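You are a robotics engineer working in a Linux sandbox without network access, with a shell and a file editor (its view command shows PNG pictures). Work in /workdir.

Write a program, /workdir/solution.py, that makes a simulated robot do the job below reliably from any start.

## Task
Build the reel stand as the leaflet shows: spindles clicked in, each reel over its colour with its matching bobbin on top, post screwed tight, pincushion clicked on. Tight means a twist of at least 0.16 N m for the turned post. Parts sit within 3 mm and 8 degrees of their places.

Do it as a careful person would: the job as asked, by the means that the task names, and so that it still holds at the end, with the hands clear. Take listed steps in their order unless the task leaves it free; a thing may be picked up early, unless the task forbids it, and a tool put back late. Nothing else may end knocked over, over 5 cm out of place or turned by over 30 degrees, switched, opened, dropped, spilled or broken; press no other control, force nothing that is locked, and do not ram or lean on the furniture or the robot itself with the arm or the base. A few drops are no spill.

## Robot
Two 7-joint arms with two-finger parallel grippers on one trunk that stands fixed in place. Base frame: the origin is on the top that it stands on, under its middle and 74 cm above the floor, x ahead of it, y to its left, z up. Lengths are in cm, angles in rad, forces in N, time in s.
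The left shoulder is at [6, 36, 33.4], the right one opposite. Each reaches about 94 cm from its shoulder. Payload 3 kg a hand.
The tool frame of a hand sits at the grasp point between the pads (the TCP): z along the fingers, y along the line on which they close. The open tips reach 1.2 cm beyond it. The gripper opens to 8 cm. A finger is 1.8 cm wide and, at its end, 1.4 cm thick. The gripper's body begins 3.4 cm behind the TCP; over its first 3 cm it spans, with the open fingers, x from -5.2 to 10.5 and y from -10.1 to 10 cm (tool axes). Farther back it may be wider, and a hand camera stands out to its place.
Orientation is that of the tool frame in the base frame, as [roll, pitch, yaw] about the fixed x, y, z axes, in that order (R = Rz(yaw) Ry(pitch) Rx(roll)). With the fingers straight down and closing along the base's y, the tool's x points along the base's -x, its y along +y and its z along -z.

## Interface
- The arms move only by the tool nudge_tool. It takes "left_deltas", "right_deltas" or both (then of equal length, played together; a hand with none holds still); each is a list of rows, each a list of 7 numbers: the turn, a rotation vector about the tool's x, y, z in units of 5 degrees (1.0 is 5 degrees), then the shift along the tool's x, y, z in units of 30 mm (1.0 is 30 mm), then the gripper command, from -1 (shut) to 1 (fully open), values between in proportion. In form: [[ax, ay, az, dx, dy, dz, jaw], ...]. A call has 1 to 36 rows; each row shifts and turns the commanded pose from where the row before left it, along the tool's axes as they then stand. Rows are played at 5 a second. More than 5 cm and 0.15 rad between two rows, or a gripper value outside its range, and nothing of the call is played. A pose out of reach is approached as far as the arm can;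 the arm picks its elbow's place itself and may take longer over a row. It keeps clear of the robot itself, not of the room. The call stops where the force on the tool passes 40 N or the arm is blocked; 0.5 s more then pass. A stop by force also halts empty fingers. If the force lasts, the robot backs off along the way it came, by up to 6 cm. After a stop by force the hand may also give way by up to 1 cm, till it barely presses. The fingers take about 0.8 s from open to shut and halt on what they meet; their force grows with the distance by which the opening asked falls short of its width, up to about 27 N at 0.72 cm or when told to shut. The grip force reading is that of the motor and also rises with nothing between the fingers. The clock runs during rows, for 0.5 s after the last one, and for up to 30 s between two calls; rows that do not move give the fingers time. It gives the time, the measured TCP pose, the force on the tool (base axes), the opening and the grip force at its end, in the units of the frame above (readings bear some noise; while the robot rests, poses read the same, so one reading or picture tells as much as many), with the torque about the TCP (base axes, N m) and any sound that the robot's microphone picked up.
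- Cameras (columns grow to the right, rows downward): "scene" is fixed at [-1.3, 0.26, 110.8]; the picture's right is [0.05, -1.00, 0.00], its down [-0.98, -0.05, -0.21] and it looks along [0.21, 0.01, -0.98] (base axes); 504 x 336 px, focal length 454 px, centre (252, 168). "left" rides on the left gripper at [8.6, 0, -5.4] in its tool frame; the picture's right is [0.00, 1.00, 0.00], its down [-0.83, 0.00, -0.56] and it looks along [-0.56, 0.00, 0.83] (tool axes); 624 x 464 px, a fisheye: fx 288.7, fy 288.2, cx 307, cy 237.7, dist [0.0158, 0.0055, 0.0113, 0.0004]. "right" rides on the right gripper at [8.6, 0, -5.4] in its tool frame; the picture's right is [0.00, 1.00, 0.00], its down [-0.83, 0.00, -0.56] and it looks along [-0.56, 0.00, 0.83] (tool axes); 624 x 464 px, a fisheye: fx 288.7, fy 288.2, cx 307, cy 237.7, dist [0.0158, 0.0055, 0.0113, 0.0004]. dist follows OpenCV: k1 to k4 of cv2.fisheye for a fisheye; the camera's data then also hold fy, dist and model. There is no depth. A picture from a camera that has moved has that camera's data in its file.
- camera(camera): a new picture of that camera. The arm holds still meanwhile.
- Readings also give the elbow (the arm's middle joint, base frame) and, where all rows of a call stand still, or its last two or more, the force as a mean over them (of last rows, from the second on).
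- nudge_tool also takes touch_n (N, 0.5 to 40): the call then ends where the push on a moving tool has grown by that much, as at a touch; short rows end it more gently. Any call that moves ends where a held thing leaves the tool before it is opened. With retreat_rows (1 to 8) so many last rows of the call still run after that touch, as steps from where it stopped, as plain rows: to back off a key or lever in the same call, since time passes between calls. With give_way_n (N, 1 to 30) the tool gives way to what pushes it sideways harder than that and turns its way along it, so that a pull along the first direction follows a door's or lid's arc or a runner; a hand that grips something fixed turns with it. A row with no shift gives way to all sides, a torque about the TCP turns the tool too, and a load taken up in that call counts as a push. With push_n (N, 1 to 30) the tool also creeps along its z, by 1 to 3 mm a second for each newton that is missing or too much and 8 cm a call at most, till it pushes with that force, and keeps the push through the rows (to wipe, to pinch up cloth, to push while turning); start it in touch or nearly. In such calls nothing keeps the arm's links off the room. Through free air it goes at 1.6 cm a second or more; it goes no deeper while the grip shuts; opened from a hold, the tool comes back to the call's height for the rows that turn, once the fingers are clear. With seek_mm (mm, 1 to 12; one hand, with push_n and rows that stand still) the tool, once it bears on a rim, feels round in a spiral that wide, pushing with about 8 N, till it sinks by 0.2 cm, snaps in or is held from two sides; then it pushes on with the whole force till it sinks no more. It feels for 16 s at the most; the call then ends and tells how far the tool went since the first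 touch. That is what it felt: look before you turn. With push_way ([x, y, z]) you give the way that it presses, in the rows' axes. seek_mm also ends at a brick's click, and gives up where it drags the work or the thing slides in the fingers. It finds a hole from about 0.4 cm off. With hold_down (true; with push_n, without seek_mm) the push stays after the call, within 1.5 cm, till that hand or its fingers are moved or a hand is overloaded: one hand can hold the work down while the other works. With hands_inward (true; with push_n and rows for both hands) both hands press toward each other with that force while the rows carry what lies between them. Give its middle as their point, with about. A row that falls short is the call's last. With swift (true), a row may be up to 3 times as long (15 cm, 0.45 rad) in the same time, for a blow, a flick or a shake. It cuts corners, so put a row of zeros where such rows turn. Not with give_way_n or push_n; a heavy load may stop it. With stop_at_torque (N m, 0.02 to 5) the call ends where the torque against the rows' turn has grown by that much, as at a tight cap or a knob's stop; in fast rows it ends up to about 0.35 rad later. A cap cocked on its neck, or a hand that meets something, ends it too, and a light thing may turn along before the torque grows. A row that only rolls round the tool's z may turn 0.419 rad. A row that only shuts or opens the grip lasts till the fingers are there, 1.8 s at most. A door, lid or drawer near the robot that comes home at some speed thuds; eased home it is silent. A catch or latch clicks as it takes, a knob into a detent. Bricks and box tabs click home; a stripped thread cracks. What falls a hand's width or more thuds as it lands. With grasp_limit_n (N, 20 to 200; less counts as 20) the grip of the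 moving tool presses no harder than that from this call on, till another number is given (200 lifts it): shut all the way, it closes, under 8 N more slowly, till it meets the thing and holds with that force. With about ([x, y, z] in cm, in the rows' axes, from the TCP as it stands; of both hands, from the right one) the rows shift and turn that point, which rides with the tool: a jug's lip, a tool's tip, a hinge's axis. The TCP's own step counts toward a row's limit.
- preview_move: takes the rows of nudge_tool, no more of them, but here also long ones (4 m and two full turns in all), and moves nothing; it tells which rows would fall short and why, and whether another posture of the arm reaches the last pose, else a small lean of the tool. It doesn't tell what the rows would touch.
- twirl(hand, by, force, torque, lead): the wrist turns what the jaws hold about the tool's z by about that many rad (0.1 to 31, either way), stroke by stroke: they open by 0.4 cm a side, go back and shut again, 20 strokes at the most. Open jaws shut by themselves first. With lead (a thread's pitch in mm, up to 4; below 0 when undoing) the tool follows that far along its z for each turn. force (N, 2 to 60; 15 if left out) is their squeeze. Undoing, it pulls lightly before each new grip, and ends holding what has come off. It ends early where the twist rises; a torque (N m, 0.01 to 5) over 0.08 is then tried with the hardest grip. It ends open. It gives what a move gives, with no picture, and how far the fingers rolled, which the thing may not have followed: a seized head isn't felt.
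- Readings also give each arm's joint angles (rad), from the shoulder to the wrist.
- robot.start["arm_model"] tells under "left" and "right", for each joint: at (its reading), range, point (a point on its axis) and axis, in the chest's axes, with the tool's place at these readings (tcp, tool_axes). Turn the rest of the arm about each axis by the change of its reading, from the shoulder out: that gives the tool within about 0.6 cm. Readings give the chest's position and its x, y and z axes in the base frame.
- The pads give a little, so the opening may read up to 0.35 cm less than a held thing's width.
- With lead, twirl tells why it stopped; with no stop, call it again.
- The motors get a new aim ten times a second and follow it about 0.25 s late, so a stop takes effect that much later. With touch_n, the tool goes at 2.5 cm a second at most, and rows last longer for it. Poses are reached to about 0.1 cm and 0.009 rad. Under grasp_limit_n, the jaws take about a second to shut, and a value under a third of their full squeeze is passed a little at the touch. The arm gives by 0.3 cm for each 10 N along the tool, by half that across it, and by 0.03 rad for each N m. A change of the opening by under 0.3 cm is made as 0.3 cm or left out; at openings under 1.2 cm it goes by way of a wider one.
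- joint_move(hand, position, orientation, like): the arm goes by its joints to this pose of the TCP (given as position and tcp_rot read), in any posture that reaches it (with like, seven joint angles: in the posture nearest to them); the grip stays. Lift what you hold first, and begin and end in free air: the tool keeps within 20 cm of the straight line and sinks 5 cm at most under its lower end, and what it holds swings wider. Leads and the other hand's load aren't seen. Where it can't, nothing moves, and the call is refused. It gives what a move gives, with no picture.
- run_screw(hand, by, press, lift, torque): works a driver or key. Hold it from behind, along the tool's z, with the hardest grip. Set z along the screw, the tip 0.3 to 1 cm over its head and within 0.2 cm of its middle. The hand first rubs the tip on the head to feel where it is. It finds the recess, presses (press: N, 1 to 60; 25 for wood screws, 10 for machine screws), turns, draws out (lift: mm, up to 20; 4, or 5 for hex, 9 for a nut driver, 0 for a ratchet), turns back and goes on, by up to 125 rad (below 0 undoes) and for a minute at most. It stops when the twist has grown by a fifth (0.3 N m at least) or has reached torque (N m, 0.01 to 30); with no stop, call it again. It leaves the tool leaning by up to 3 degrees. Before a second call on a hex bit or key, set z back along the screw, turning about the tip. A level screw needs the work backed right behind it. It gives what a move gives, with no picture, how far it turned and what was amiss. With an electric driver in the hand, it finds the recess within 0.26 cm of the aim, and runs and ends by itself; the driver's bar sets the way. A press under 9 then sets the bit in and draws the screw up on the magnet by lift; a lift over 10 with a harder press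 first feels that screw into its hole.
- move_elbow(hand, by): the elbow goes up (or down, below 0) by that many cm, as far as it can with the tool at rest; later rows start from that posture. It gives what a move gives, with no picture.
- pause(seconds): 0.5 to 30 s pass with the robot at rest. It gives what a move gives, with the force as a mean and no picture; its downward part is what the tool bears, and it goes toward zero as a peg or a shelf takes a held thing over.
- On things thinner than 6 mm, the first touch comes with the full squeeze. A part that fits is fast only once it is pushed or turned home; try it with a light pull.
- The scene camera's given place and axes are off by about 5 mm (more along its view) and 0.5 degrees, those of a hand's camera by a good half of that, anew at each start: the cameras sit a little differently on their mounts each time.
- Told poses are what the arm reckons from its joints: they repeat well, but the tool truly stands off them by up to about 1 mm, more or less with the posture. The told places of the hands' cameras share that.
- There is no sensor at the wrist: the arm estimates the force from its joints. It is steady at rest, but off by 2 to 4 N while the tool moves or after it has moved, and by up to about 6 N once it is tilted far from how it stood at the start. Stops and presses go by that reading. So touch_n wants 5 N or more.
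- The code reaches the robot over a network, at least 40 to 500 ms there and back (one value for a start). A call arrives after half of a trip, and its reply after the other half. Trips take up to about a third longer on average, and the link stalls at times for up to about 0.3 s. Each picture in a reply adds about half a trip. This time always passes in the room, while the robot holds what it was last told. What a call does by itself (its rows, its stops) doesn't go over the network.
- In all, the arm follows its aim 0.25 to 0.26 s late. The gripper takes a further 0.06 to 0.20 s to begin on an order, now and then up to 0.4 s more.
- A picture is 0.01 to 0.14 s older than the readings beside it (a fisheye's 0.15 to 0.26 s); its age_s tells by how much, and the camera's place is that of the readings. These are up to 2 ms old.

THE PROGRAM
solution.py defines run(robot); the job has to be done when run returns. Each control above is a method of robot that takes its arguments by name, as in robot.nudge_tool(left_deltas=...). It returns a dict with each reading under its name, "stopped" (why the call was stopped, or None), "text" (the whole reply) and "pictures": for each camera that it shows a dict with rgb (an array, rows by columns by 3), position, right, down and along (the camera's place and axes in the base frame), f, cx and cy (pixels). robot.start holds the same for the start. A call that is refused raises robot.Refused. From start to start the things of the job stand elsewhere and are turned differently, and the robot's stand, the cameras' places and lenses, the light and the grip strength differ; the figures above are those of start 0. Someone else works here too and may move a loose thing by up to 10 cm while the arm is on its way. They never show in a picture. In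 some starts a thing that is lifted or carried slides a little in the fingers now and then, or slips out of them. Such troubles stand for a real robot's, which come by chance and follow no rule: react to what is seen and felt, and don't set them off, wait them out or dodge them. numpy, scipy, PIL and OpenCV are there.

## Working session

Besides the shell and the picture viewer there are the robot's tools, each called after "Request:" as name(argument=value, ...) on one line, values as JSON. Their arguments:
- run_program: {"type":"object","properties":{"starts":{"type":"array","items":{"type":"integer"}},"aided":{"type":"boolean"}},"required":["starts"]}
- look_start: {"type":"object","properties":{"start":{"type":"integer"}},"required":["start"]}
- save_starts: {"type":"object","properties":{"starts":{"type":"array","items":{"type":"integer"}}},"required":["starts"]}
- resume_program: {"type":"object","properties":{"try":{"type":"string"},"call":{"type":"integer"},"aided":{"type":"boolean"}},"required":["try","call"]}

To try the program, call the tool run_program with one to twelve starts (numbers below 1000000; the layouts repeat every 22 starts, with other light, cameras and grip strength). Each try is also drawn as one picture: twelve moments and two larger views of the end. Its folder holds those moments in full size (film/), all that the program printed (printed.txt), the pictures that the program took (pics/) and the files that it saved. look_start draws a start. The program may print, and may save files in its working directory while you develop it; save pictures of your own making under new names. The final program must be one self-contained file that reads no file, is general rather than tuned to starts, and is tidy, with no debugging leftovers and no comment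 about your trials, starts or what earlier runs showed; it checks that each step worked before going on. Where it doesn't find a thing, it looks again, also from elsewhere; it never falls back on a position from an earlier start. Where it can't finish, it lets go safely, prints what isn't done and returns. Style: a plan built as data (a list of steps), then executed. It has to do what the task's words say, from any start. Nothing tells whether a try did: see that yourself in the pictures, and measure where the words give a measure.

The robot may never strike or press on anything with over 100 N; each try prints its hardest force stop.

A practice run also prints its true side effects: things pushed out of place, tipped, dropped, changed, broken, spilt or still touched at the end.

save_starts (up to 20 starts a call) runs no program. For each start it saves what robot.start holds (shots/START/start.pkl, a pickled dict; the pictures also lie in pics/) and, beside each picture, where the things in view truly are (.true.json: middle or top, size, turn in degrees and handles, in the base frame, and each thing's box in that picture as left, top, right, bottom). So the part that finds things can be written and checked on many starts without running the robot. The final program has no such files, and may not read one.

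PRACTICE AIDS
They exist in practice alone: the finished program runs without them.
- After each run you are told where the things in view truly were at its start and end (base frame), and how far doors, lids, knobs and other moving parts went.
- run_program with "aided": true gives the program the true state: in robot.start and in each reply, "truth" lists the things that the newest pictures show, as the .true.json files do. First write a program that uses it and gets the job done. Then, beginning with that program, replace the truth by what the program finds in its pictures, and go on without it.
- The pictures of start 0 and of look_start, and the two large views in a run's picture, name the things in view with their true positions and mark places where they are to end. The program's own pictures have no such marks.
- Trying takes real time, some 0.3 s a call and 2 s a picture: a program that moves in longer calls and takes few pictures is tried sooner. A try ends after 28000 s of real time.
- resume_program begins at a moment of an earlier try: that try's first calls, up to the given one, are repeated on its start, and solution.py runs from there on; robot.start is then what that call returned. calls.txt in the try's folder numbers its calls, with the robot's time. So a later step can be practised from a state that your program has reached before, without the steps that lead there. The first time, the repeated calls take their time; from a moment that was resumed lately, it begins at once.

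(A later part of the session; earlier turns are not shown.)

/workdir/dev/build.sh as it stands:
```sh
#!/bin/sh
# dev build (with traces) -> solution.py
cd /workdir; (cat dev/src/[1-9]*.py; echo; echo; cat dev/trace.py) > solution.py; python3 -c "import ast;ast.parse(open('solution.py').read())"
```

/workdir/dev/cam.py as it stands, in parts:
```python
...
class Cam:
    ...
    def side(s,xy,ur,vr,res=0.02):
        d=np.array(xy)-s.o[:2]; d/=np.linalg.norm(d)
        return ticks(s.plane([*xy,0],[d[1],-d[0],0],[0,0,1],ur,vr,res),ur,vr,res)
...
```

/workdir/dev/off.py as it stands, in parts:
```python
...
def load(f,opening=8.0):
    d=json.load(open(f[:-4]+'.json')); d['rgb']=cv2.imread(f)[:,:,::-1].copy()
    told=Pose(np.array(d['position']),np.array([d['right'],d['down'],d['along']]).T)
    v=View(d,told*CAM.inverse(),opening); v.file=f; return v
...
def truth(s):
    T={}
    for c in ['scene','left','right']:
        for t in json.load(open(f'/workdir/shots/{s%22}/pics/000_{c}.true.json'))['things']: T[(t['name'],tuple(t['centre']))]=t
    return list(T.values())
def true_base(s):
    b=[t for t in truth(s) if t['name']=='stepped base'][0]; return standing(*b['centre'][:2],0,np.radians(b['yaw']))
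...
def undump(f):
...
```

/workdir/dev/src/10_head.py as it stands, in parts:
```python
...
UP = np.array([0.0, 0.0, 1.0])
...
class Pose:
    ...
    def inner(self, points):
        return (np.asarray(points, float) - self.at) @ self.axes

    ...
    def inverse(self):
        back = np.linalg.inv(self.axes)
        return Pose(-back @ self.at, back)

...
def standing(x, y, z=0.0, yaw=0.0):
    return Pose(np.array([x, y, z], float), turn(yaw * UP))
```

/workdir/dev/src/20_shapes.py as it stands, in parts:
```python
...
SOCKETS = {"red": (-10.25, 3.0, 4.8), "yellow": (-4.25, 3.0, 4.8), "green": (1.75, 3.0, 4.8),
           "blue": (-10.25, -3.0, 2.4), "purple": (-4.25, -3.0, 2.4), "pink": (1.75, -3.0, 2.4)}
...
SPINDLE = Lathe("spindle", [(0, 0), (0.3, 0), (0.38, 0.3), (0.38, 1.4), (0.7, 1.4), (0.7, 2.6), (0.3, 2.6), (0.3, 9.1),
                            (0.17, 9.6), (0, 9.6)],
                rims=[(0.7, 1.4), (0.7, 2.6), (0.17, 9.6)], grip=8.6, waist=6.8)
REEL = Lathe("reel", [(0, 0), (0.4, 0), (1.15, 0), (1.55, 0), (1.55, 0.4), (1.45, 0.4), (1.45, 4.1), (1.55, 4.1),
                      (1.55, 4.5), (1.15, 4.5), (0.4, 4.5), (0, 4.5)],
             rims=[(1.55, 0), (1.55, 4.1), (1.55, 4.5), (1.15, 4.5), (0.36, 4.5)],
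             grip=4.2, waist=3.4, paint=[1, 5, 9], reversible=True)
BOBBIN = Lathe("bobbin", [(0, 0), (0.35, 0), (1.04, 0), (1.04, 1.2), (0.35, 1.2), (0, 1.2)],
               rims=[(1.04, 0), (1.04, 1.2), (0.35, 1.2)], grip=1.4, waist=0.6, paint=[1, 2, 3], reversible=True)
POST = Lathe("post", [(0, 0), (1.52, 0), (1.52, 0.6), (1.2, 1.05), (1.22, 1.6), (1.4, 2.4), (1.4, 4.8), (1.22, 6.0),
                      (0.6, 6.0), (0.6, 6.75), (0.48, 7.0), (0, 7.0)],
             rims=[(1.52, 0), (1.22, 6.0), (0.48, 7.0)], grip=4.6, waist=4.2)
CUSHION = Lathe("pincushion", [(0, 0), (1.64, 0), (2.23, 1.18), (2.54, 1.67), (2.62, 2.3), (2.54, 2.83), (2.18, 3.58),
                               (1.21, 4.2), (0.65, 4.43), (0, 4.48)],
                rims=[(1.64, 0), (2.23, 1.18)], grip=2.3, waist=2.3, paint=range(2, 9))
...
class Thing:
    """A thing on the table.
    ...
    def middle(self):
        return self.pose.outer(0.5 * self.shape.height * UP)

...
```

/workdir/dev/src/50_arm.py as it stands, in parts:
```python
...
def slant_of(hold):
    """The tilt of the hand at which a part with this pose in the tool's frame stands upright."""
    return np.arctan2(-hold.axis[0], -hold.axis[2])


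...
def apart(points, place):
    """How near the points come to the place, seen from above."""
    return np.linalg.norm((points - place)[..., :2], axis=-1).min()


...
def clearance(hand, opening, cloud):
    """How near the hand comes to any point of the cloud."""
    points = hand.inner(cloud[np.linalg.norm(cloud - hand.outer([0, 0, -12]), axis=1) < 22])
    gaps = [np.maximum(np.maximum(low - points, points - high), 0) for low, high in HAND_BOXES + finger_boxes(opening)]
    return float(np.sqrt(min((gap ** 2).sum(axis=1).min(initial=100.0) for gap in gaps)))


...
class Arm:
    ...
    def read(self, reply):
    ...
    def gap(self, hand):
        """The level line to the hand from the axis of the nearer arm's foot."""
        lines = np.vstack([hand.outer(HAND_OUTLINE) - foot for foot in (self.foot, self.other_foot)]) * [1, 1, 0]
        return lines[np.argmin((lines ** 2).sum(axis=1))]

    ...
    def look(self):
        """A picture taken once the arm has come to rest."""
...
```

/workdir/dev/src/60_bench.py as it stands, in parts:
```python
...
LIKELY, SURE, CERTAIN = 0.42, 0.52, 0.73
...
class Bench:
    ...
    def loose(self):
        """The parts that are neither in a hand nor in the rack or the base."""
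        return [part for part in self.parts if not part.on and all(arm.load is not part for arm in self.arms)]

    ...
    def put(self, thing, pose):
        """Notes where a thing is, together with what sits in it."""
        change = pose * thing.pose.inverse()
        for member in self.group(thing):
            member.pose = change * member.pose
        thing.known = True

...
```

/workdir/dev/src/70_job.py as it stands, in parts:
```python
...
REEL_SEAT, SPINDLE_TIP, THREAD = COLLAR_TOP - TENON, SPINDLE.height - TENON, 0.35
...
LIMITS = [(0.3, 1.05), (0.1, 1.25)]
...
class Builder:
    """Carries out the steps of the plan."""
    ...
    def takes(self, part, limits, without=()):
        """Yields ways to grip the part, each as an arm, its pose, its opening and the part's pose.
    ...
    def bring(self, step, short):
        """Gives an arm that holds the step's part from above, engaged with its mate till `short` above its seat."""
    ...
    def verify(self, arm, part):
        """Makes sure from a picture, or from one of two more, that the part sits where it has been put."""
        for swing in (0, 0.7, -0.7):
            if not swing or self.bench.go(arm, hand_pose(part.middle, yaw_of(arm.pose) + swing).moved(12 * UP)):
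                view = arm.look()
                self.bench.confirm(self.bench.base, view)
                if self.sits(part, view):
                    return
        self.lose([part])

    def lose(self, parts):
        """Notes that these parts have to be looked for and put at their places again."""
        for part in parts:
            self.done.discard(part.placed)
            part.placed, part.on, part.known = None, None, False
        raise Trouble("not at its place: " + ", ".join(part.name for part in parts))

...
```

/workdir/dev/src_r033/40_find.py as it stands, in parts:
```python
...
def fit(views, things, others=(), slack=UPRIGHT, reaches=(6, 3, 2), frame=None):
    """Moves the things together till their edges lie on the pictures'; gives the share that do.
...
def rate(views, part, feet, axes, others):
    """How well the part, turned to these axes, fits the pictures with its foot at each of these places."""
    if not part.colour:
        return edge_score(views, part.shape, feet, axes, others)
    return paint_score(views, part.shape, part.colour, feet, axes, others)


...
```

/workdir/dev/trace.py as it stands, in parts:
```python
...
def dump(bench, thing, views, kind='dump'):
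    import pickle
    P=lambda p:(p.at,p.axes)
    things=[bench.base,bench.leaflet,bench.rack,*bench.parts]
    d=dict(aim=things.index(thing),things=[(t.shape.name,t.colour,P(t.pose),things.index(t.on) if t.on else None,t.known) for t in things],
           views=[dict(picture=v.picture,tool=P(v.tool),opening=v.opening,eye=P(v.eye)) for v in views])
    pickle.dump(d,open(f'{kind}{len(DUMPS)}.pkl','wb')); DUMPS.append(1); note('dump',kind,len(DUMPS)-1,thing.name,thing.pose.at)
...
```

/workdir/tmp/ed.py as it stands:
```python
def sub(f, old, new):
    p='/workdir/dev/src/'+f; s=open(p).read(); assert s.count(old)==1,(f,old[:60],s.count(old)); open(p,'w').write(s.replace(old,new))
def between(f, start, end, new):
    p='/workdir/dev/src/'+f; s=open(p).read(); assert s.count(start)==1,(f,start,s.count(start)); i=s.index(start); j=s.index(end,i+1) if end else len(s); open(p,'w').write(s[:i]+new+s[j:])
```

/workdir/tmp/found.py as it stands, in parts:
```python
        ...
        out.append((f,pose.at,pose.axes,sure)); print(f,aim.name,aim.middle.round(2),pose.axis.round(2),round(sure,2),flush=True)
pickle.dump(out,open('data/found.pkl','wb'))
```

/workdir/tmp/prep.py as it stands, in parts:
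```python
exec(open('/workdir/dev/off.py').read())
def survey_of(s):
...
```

```bash
cd /workdir; cat > tmp/t_sits.py <<'EOF'
exec(open('/workdir/dev/off.py').read())
note=lambda *a:None
found=pickle.load(open('data/found.pkl','rb'))
files=[f[0] for f in found]
pos=[];neg=[]
def sits(part,view,others):
    seen=replace(part)
    q=fit([view],[seen],others,(0.1,0.1,3,1e-4,1e-4,1e-4))
    r=rate([view],part,part.pose.at[None],part.pose.axes,others)[0]
    return q,np.linalg.norm(seen.pose.at-part.pose.at),r
t0=time.time()
for f in files:
    vs,aim,others=undump(f)
    base=others[0]
    if np.linalg.norm((aim.pose.at-base.pose.at)[:2])>16: continue
    placed=[t for t in others if t.on is base and t.colour]
    for t in placed:
        o=[x for x in others if x is not t]
        res=[sits(t,v,o) for v in vs]
        pos.append((f,t.name,[tuple(np.round(r,2)) for r in res]))
    # negatives: empty spindles
    for c,s in SOCKETS.items():
        sp=[t for t in others if t.on is base and t.shape is SPINDLE and np.linalg.norm(base.pose.inner(t.pose.at)[:2]-s[:2])<.5]
        has=[t for t in placed if t.colour==c]
        if sp and not has:
            t=Thing(REEL,c,base.pose*Pose(s+REEL_SEAT*UP))
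            neg.append((f,t.name,[tuple(np.round(sits(t,v,others),2)) for v in vs]))
        if sp and len(has)==1 and has[0].shape is REEL:
            t=Thing(BOBBIN,c,base.pose*Pose(s+(REEL_SEAT+4.5)*UP))
            neg.append((f,t.name,[tuple(np.round(sits(t,v,others),2)) for v in vs]))
    if time.time()-t0>100: break
def ok(r): return r[0]>LIKELY and r[1]<0.3
print('pos',len(pos),'unseen',sum(not any(map(ok,p[2])) for p in pos), 'per-view', np.mean([ok(r) for p in pos for r in p[2]]))
for p in pos:
    if sum(map(ok,p[2]))<2: print('  P',p[0][-20:],p[1],np.array(p[2]).tolist())
print('neg',len(neg),'false seen',sum(any(map(ok,p[2])) for p in neg))
for p in neg:
    if any(map(ok,p[2])): print('  N',p[0][-20:],p[1],np.array(p[2]).tolist())
print('pos rate pct',np.percentile([r[2] for p in pos for r in p[2]],[5,25,50]),'neg rate pct',np.percentile([r[2] for p in neg for r in p[2]],[50,95,99,100]))
print('pos q pct',np.percentile([r[0] for p in pos for r in p[2]],[5,25,50]),'neg q pct',np.percentile([r[0] for p in neg for r in p[2]],[50,95,99,100]))
EOF
timeout 300 python3 tmp/t_sits.py
```

```text
pos 0 unseen 0 per-view nan
neg 30 false seen 0
numpy/_core/fromnumeric.py:3860: RuntimeWarning: Mean of empty slice.
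  return _methods._mean(a, axis=axis, dtype=dtype,
numpy/_core/_methods.py:144: RuntimeWarning: invalid value encountered in scalar divide
  ret = ret.dtype.type(ret / rcount)
Traceback (most recent call last):
  File "/workdir/tmp/t_sits.py", line 39, in <module>
    print('pos rate pct',np.percentile([r[2] for p in pos for r in p[2]],[5,25,50]),'neg rate pct',np.percentile([r[2] for p in neg for r in p[2]],[50,95,99,100]))
                         ~~~~~~~~~~~~~^^^^^^^^^^^^^^^^^^^^^^^^^^^^^^^^^^^^^^^^^^^^^
IndexError: index -1 is out of bounds for axis 0 with size 0
```

```bash
cd /workdir; cat > tmp/t_takes.py <<'EOF'
exec(open('/workdir/dev/off.py').read())
note=lambda *a:None
class Fake:
    class Refused(Exception): pass
    start=pickle.load(open('shots/0/start.pkl','rb'))
found=pickle.load(open('data/found.pkl','rb'))
def setup(f):
    b=Builder(Fake()); B=b.bench
    d=pickle.load(open(f,'rb')); T=[B.base,B.leaflet,B.rack,*B.parts]
    for t,(n,c,p,o,k) in zip(T,d['things']):
        assert t.shape.name==n and t.colour==c
        t.pose=Pose(*p); t.on=None if o is None else T[o]; t.known=k
    return b,T[d['aim']]
for f,at,axes,s in found:
    b,part=setup(f); part.pose=Pose(at,axes); part.known=True; part.on=None
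    t0=time.time(); res=None
    for li,lim in enumerate(LIMITS):
        res=next(b.takes(part,lim),None)
        if res: break
    if res:
        arm,hand,op,pose=res
        print(f[-22:],part.name,part.middle.round(1),axes[:,2].round(2),'lim',li,arm.side,'tilt',round(slant_of(hand.inverse()),2),'slant',round(slant_of(hand.inverse()*pose),2),'w',round(op,1),round(time.time()-t0,1))
    else:
        others=[o for o in b.bench.loose() if o is not part]
        crowds=[[o.name for o in others if clearance(h,op,o.cloud)<=0.3] for _,h,op,_ in itertools.islice(b.takes(part,LIMITS[0],others),40)]
        print(f[-22:],part.name,part.middle.round(1),axes[:,2].round(2),'NONE',min(filter(None,crowds),key=len,default=[]),round(time.time()-t0,1))
EOF
timeout 400 python3 tmp/t_takes.py
```

```text
ata/r031/s46/dump0.pkl spindle [ 16.7 -12.1   0.6] [-0.46 -0.89 -0.08] lim 0 left tilt -0.0 slant 1.65 w 2.3 0.0
ata/r031/s46/dump1.pkl spindle [ 33.9 -16.4   2.1] [ 0.22 -0.88 -0.42] lim 0 left tilt 0.3 slant 2.3 w 2.3 0.2
ata/r031/s46/dump2.pkl yellow reel [32.2 -3.4  7. ] [0. 0. 1.] lim 0 left tilt -0.0 slant -0.0 w 4.6 0.2
ata/r031/s46/dump3.pkl red bobbin [35.  -6.6  3. ] [-0. -0.  1.] lim 0 left tilt -0.0 slant -0.0 w 3.8 0.2
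ata/r031/s46/dump4.pkl yellow bobbin [20.8  9.9  0.6] [-0. -0.  1.] lim 0 right tilt -0.0 slant 0.0 w 3.8 0.2
ata/r031/s46/dump5.pkl spindle [ 38.  -24.5   2.5] [ 0.13  0.99 -0.08] NONE [] 0.3
ata/r031/s46/dump6.pkl post [38.7 10.8  1.3] [ 0.14 -0.99  0.01] NONE [] 1.0
ata/r031/s46/dump7.pkl red pincushion [36.5 32.7  2.3] [ 0. -0.  1.] lim 0 right tilt 0.0 slant -0.0 w 6.9 0.2
ata/r031/s46/dump8.pkl pink reel [ 22.4 -17.2   2.2] [-0.  0.  1.] lim 0 left tilt -0.0 slant 0.0 w 4.6 0.2
ata/r031/s48/dump0.pkl spindle [22.7 -0.6  0.6] [ 0.89 -0.45 -0.09] lim 0 right tilt -0.0 slant -1.66 w 2.3 0.1
ata/r031/s48/dump1.pkl spindle [29.2 -4.7  2.9] [-0.9   0.41 -0.11] NONE [] 0.3
ata/r031/s48/dump2.pkl green reel [27.4 16.8  1.4] [ 0.64 -0.77  0.08] lim 1 right tilt 0.0 slant -1.49 w 4.6 0.5
ata/r031/s48/dump3.pkl red bobbin [35.8 -6.5  3. ] [-0. -0.  1.] lim 0 right tilt 0.0 slant -0.0 w 3.8 0.5
ata/r031/s48/dump4.pkl yellow bobbin [ 29.7 -36.    0.6] [-0.  0.  1.] lim 0 left tilt -0.0 slant -0.0 w 3.8 0.2
ata/r031/s48/dump5.pkl post [37.2 18.6  3.5] [-0. -0.  1.] lim 0 right tilt 0.0 slant -0.0 w 4.5 0.2
ata/r031/s52/dump0.pkl spindle [37.9  3.9  0.5] [-0.62  0.77 -0.1 ] NONE [] 0.6
ata/r031/s52/dump1.pkl spindle [29.3 -3.9  5.3] [ 0.24  0.97 -0.07] lim 0 left tilt -0.0 slant -1.64 w 2.3 0.0
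ata/r031/s52/dump2.pkl yellow reel [26.  -2.7  6.9] [-0.24  0.    0.97] lim 0 left tilt 0.3 slant 0.06 w 4.6 0.1
ata/r031/s52/dump3.pkl red bobbin [27.7 -7.2  3.5] [ 0.86 -0.27  0.44] NONE [] 0.7
ata/r031/s52/dump4.pkl yellow bobbin [ 28.  -33.9   0.6] [-0.  0.  1.] lim 0 left tilt -0.0 slant 0.0 w 3.8 0.2
ata/r031/s52/dump5.pkl spindle [ 34.6 -24.5   2.5] [-0.36 -0.93 -0.08] lim 0 left tilt -0.7 slant 0.95 w 2.3 0.0
ata/r031/s52/dump6.pkl red pincushion [42.  31.5  2.3] [-0.  0.  1.] lim 0 right tilt 0.0 slant 0.0 w 6.9 0.2
ata/r031/s52/dump7.pkl pink reel [11.9 13.   1.5] [-0.45 -0.89  0.02] lim 0 right tilt -0.9 slant 0.65 w 4.6 0.0
ata/r031/s55/dump0.pkl spindle [ 40.3 -12.9   0.6] [-0.17 -0.98 -0.07] NONE [] 0.6
ata/r031/s55/dump1.pkl spindle [30.8 -8.5  3. ] [ 0.99  0.13 -0.1 ] NONE [] 0.8
ata/r031/s55/dump2.pkl green reel [9.  5.  1.5] [-0.73 -0.69  0.02] lim 0 right tilt -0.0 slant 1.55 w 4.6 0.1
ata/r031/s55/dump3.pkl yellow reel [29.6 -1.2  7.1] [0. 0. 1.] lim 0 left tilt -0.0 slant -0.0 w 4.6 0.1
ata/r031/s55/dump4.pkl spindle [ 38.7 -30.6   2.2] [ 0.82 -0.54 -0.19] lim 0 right tilt -1.1 slant 0.67 w 2.3 0.0
ata/r031/s55/dump5.pkl post [47.1 22.7  1.4] [ 0.37  0.93 -0.01] lim 0 left tilt -0.9 slant 0.68 w 4.5 0.0
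ata/r031/s55/dump6.pkl red pincushion [40.9 31.8  2.3] [ 0. -0.  1.] lim 0 right tilt 0.0 slant -0.0 w 6.9 0.1
ata/r031/s55/dump7.pkl pink reel [32.3 32.2  1.4] [ 0.85 -0.53  0.01] lim 0 right tilt 0.3 slant -1.28 w 4.6 0.1
ata/r033/s57/dump0.pkl yellow reel [26.8 20.4  1.5] [0.73 0.69 0.02] NONE ['red pincushion', 'red reel', 'post'] 1.4
ata/r033/s59/dump0.pkl red reel [16.4 15.1  1.5] [-0.91 -0.42  0.07] lim 0 right tilt -0.9 slant 0.6 w 4.6 0.0
ata/r033/s45/dump0.pkl red bobbin [ 44.  -33.7   0.5] [ 0. -0.  1.] lim 0 left tilt -0.0 slant -0.0 w 3.8 0.2
```

```bash
cd /workdir; python3 - <<'EOF'
exec(open('tmp/ed.py').read())
sub('70_job.py','''                view = arm.look()
                dump(self.bench, reel, [view], 'under')
                if not self.sits(reel, view):
                    self.lose([reel])
''','''                view = arm.look()
                dump(self.bench, reel, [view], 'under')
                if not self.sits(reel, view):
                    self.verify(arm, reel)
                    arm = self.bring(step, 0.18)
''')
EOF
cat > tmp/t_lay.py <<'EOF'
exec(open('/workdir/dev/off.py').read())
note=lambda *a:None
for s in range(22):
    class Fake:
        class Refused(Exception): pass
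        start=pickle.load(open(f'shots/{s}/start.pkl','rb'))
    b=Builder(Fake()); B=b.bench
    T=truth(s)
    if s==0: print(sorted(set(t['name'] for t in T)))
    B.put(B.base,true_base(s))
    for p in B.parts:
        for t in T:
            if p.shape in (REEL,BOBBIN) and p.colour in t['name'] and p.shape.name in t['name'] or p.shape in(POST,CUSHION) and p.shape.name in t['name']:
                B.put(p,standing(*t['centre'][:2]))
    out=[]
    for p in B.parts:
        if p.known and not p.on and min(apart(p.pose.at,a.foot) for a in B.arms)<15.5:
            res=None
            for li,lim in enumerate(LIMITS):
                L=list(itertools.islice(b.takes(p,lim),6))
                if L: res=L[0]; break
            if res:
                arm,hand,op,pose=res
                out.append(f"{p.name} d{min(apart(p.pose.at,a.foot) for a in B.arms):.1f} lim{li} {arm.side[0]} tilt {slant_of(hand.inverse()):.2f} w{op:.1f} gap {np.linalg.norm(arm.gap(hand)):.2f} n{len(L)}")
            else: out.append(f"{p.name} NONE")
    print(s,sum(p.known for p in B.parts),out)
EOF
timeout 400 python3 tmp/t_lay.py
```

```text
['blue bobbin', 'blue reel', 'green bobbin', 'green reel', 'pink bobbin', 'pink reel', 'purple bobbin', 'purple reel', 'red bobbin', 'red reel', 'spindle', 'stepped base', 'yellow bobbin', 'yellow reel']
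0 12 ['green reel d14.8 lim0 r tilt 0.30 w4.6 gap 10.90 n6', 'red bobbin d13.7 lim0 l tilt 0.55 w3.8 gap 10.92 n6']
1 10 []
2 12 ['yellow bobbin d15.2 lim0 l tilt 0.30 w3.8 gap 11.28 n6']
3 12 ['green reel d14.9 lim0 r tilt 0.30 w4.6 gap 10.96 n6', 'purple bobbin d14.8 lim0 l tilt 0.30 w3.8 gap 10.88 n6']
4 12 ['pink reel d14.1 lim0 r tilt 0.45 w4.6 gap 11.49 n6', 'red bobbin d12.0 lim0 l tilt 0.55 w8.0 gap 10.47 n6']
5 12 ['red bobbin d15.1 lim0 l tilt 0.30 w3.8 gap 11.04 n6']
6 12 ['red bobbin d11.4 lim0 l tilt 0.55 w8.0 gap 10.47 n3', 'purple bobbin d15.5 lim0 l tilt 0.30 w3.8 gap 11.46 n6']
7 10 ['red bobbin d13.1 lim0 l tilt 0.55 w3.8 gap 11.39 n6']
8 11 []
9 12 []
10 12 ['green reel d14.7 lim0 r tilt 0.30 w4.6 gap 10.81 n6', 'purple bobbin d13.1 lim0 l tilt 0.45 w3.8 gap 10.48 n6']
11 12 ['blue reel d13.2 lim0 r tilt 0.55 w4.6 gap 10.92 n6', 'red bobbin d15.0 lim0 l tilt 0.30 w3.8 gap 11.06 n6', 'purple bobbin d15.4 lim0 l tilt 0.30 w3.8 gap 11.28 n6']
12 12 ['green reel d15.2 lim0 r tilt 0.30 w4.6 gap 11.34 n6', 'purple bobbin d15.0 lim0 l tilt 0.30 w3.8 gap 10.95 n6']
13 12 ['purple bobbin d12.6 lim0 l tilt 0.55 w3.8 gap 10.90 n6']
14 12 ['green reel d13.4 lim0 r tilt 0.45 w4.6 gap 10.73 n6']
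15 12 ['purple bobbin d12.4 lim0 l tilt 0.55 w3.8 gap 10.48 n6']
16 11 ['green reel d13.4 lim0 r tilt 0.45 w4.6 gap 10.58 n6']
17 12 ['green reel d13.3 lim0 r tilt 0.45 w4.6 gap 10.64 n6', 'red bobbin d13.6 lim0 l tilt 0.45 w3.8 gap 10.65 n6']
18 10 ['green reel d13.9 lim0 r tilt 0.45 w4.6 gap 11.24 n6']
19 12 ['red bobbin d12.9 lim0 l tilt 0.55 w3.8 gap 11.16 n6']
20 12 ['purple bobbin d14.4 lim0 l tilt 0.30 w3.8 gap 10.46 n6']
21 12 ['red bobbin d12.4 lim0 l tilt 0.55 w3.8 gap 10.70 n6', 'blue bobbin d13.3 lim0 l tilt 0.45 w3.8 gap 10.64 n6']
```

```bash
cd /workdir; sh dev/build.sh; rm -rf dev/src_r035; cp -r dev/src dev/src_r035
```

```text
(no output)
```

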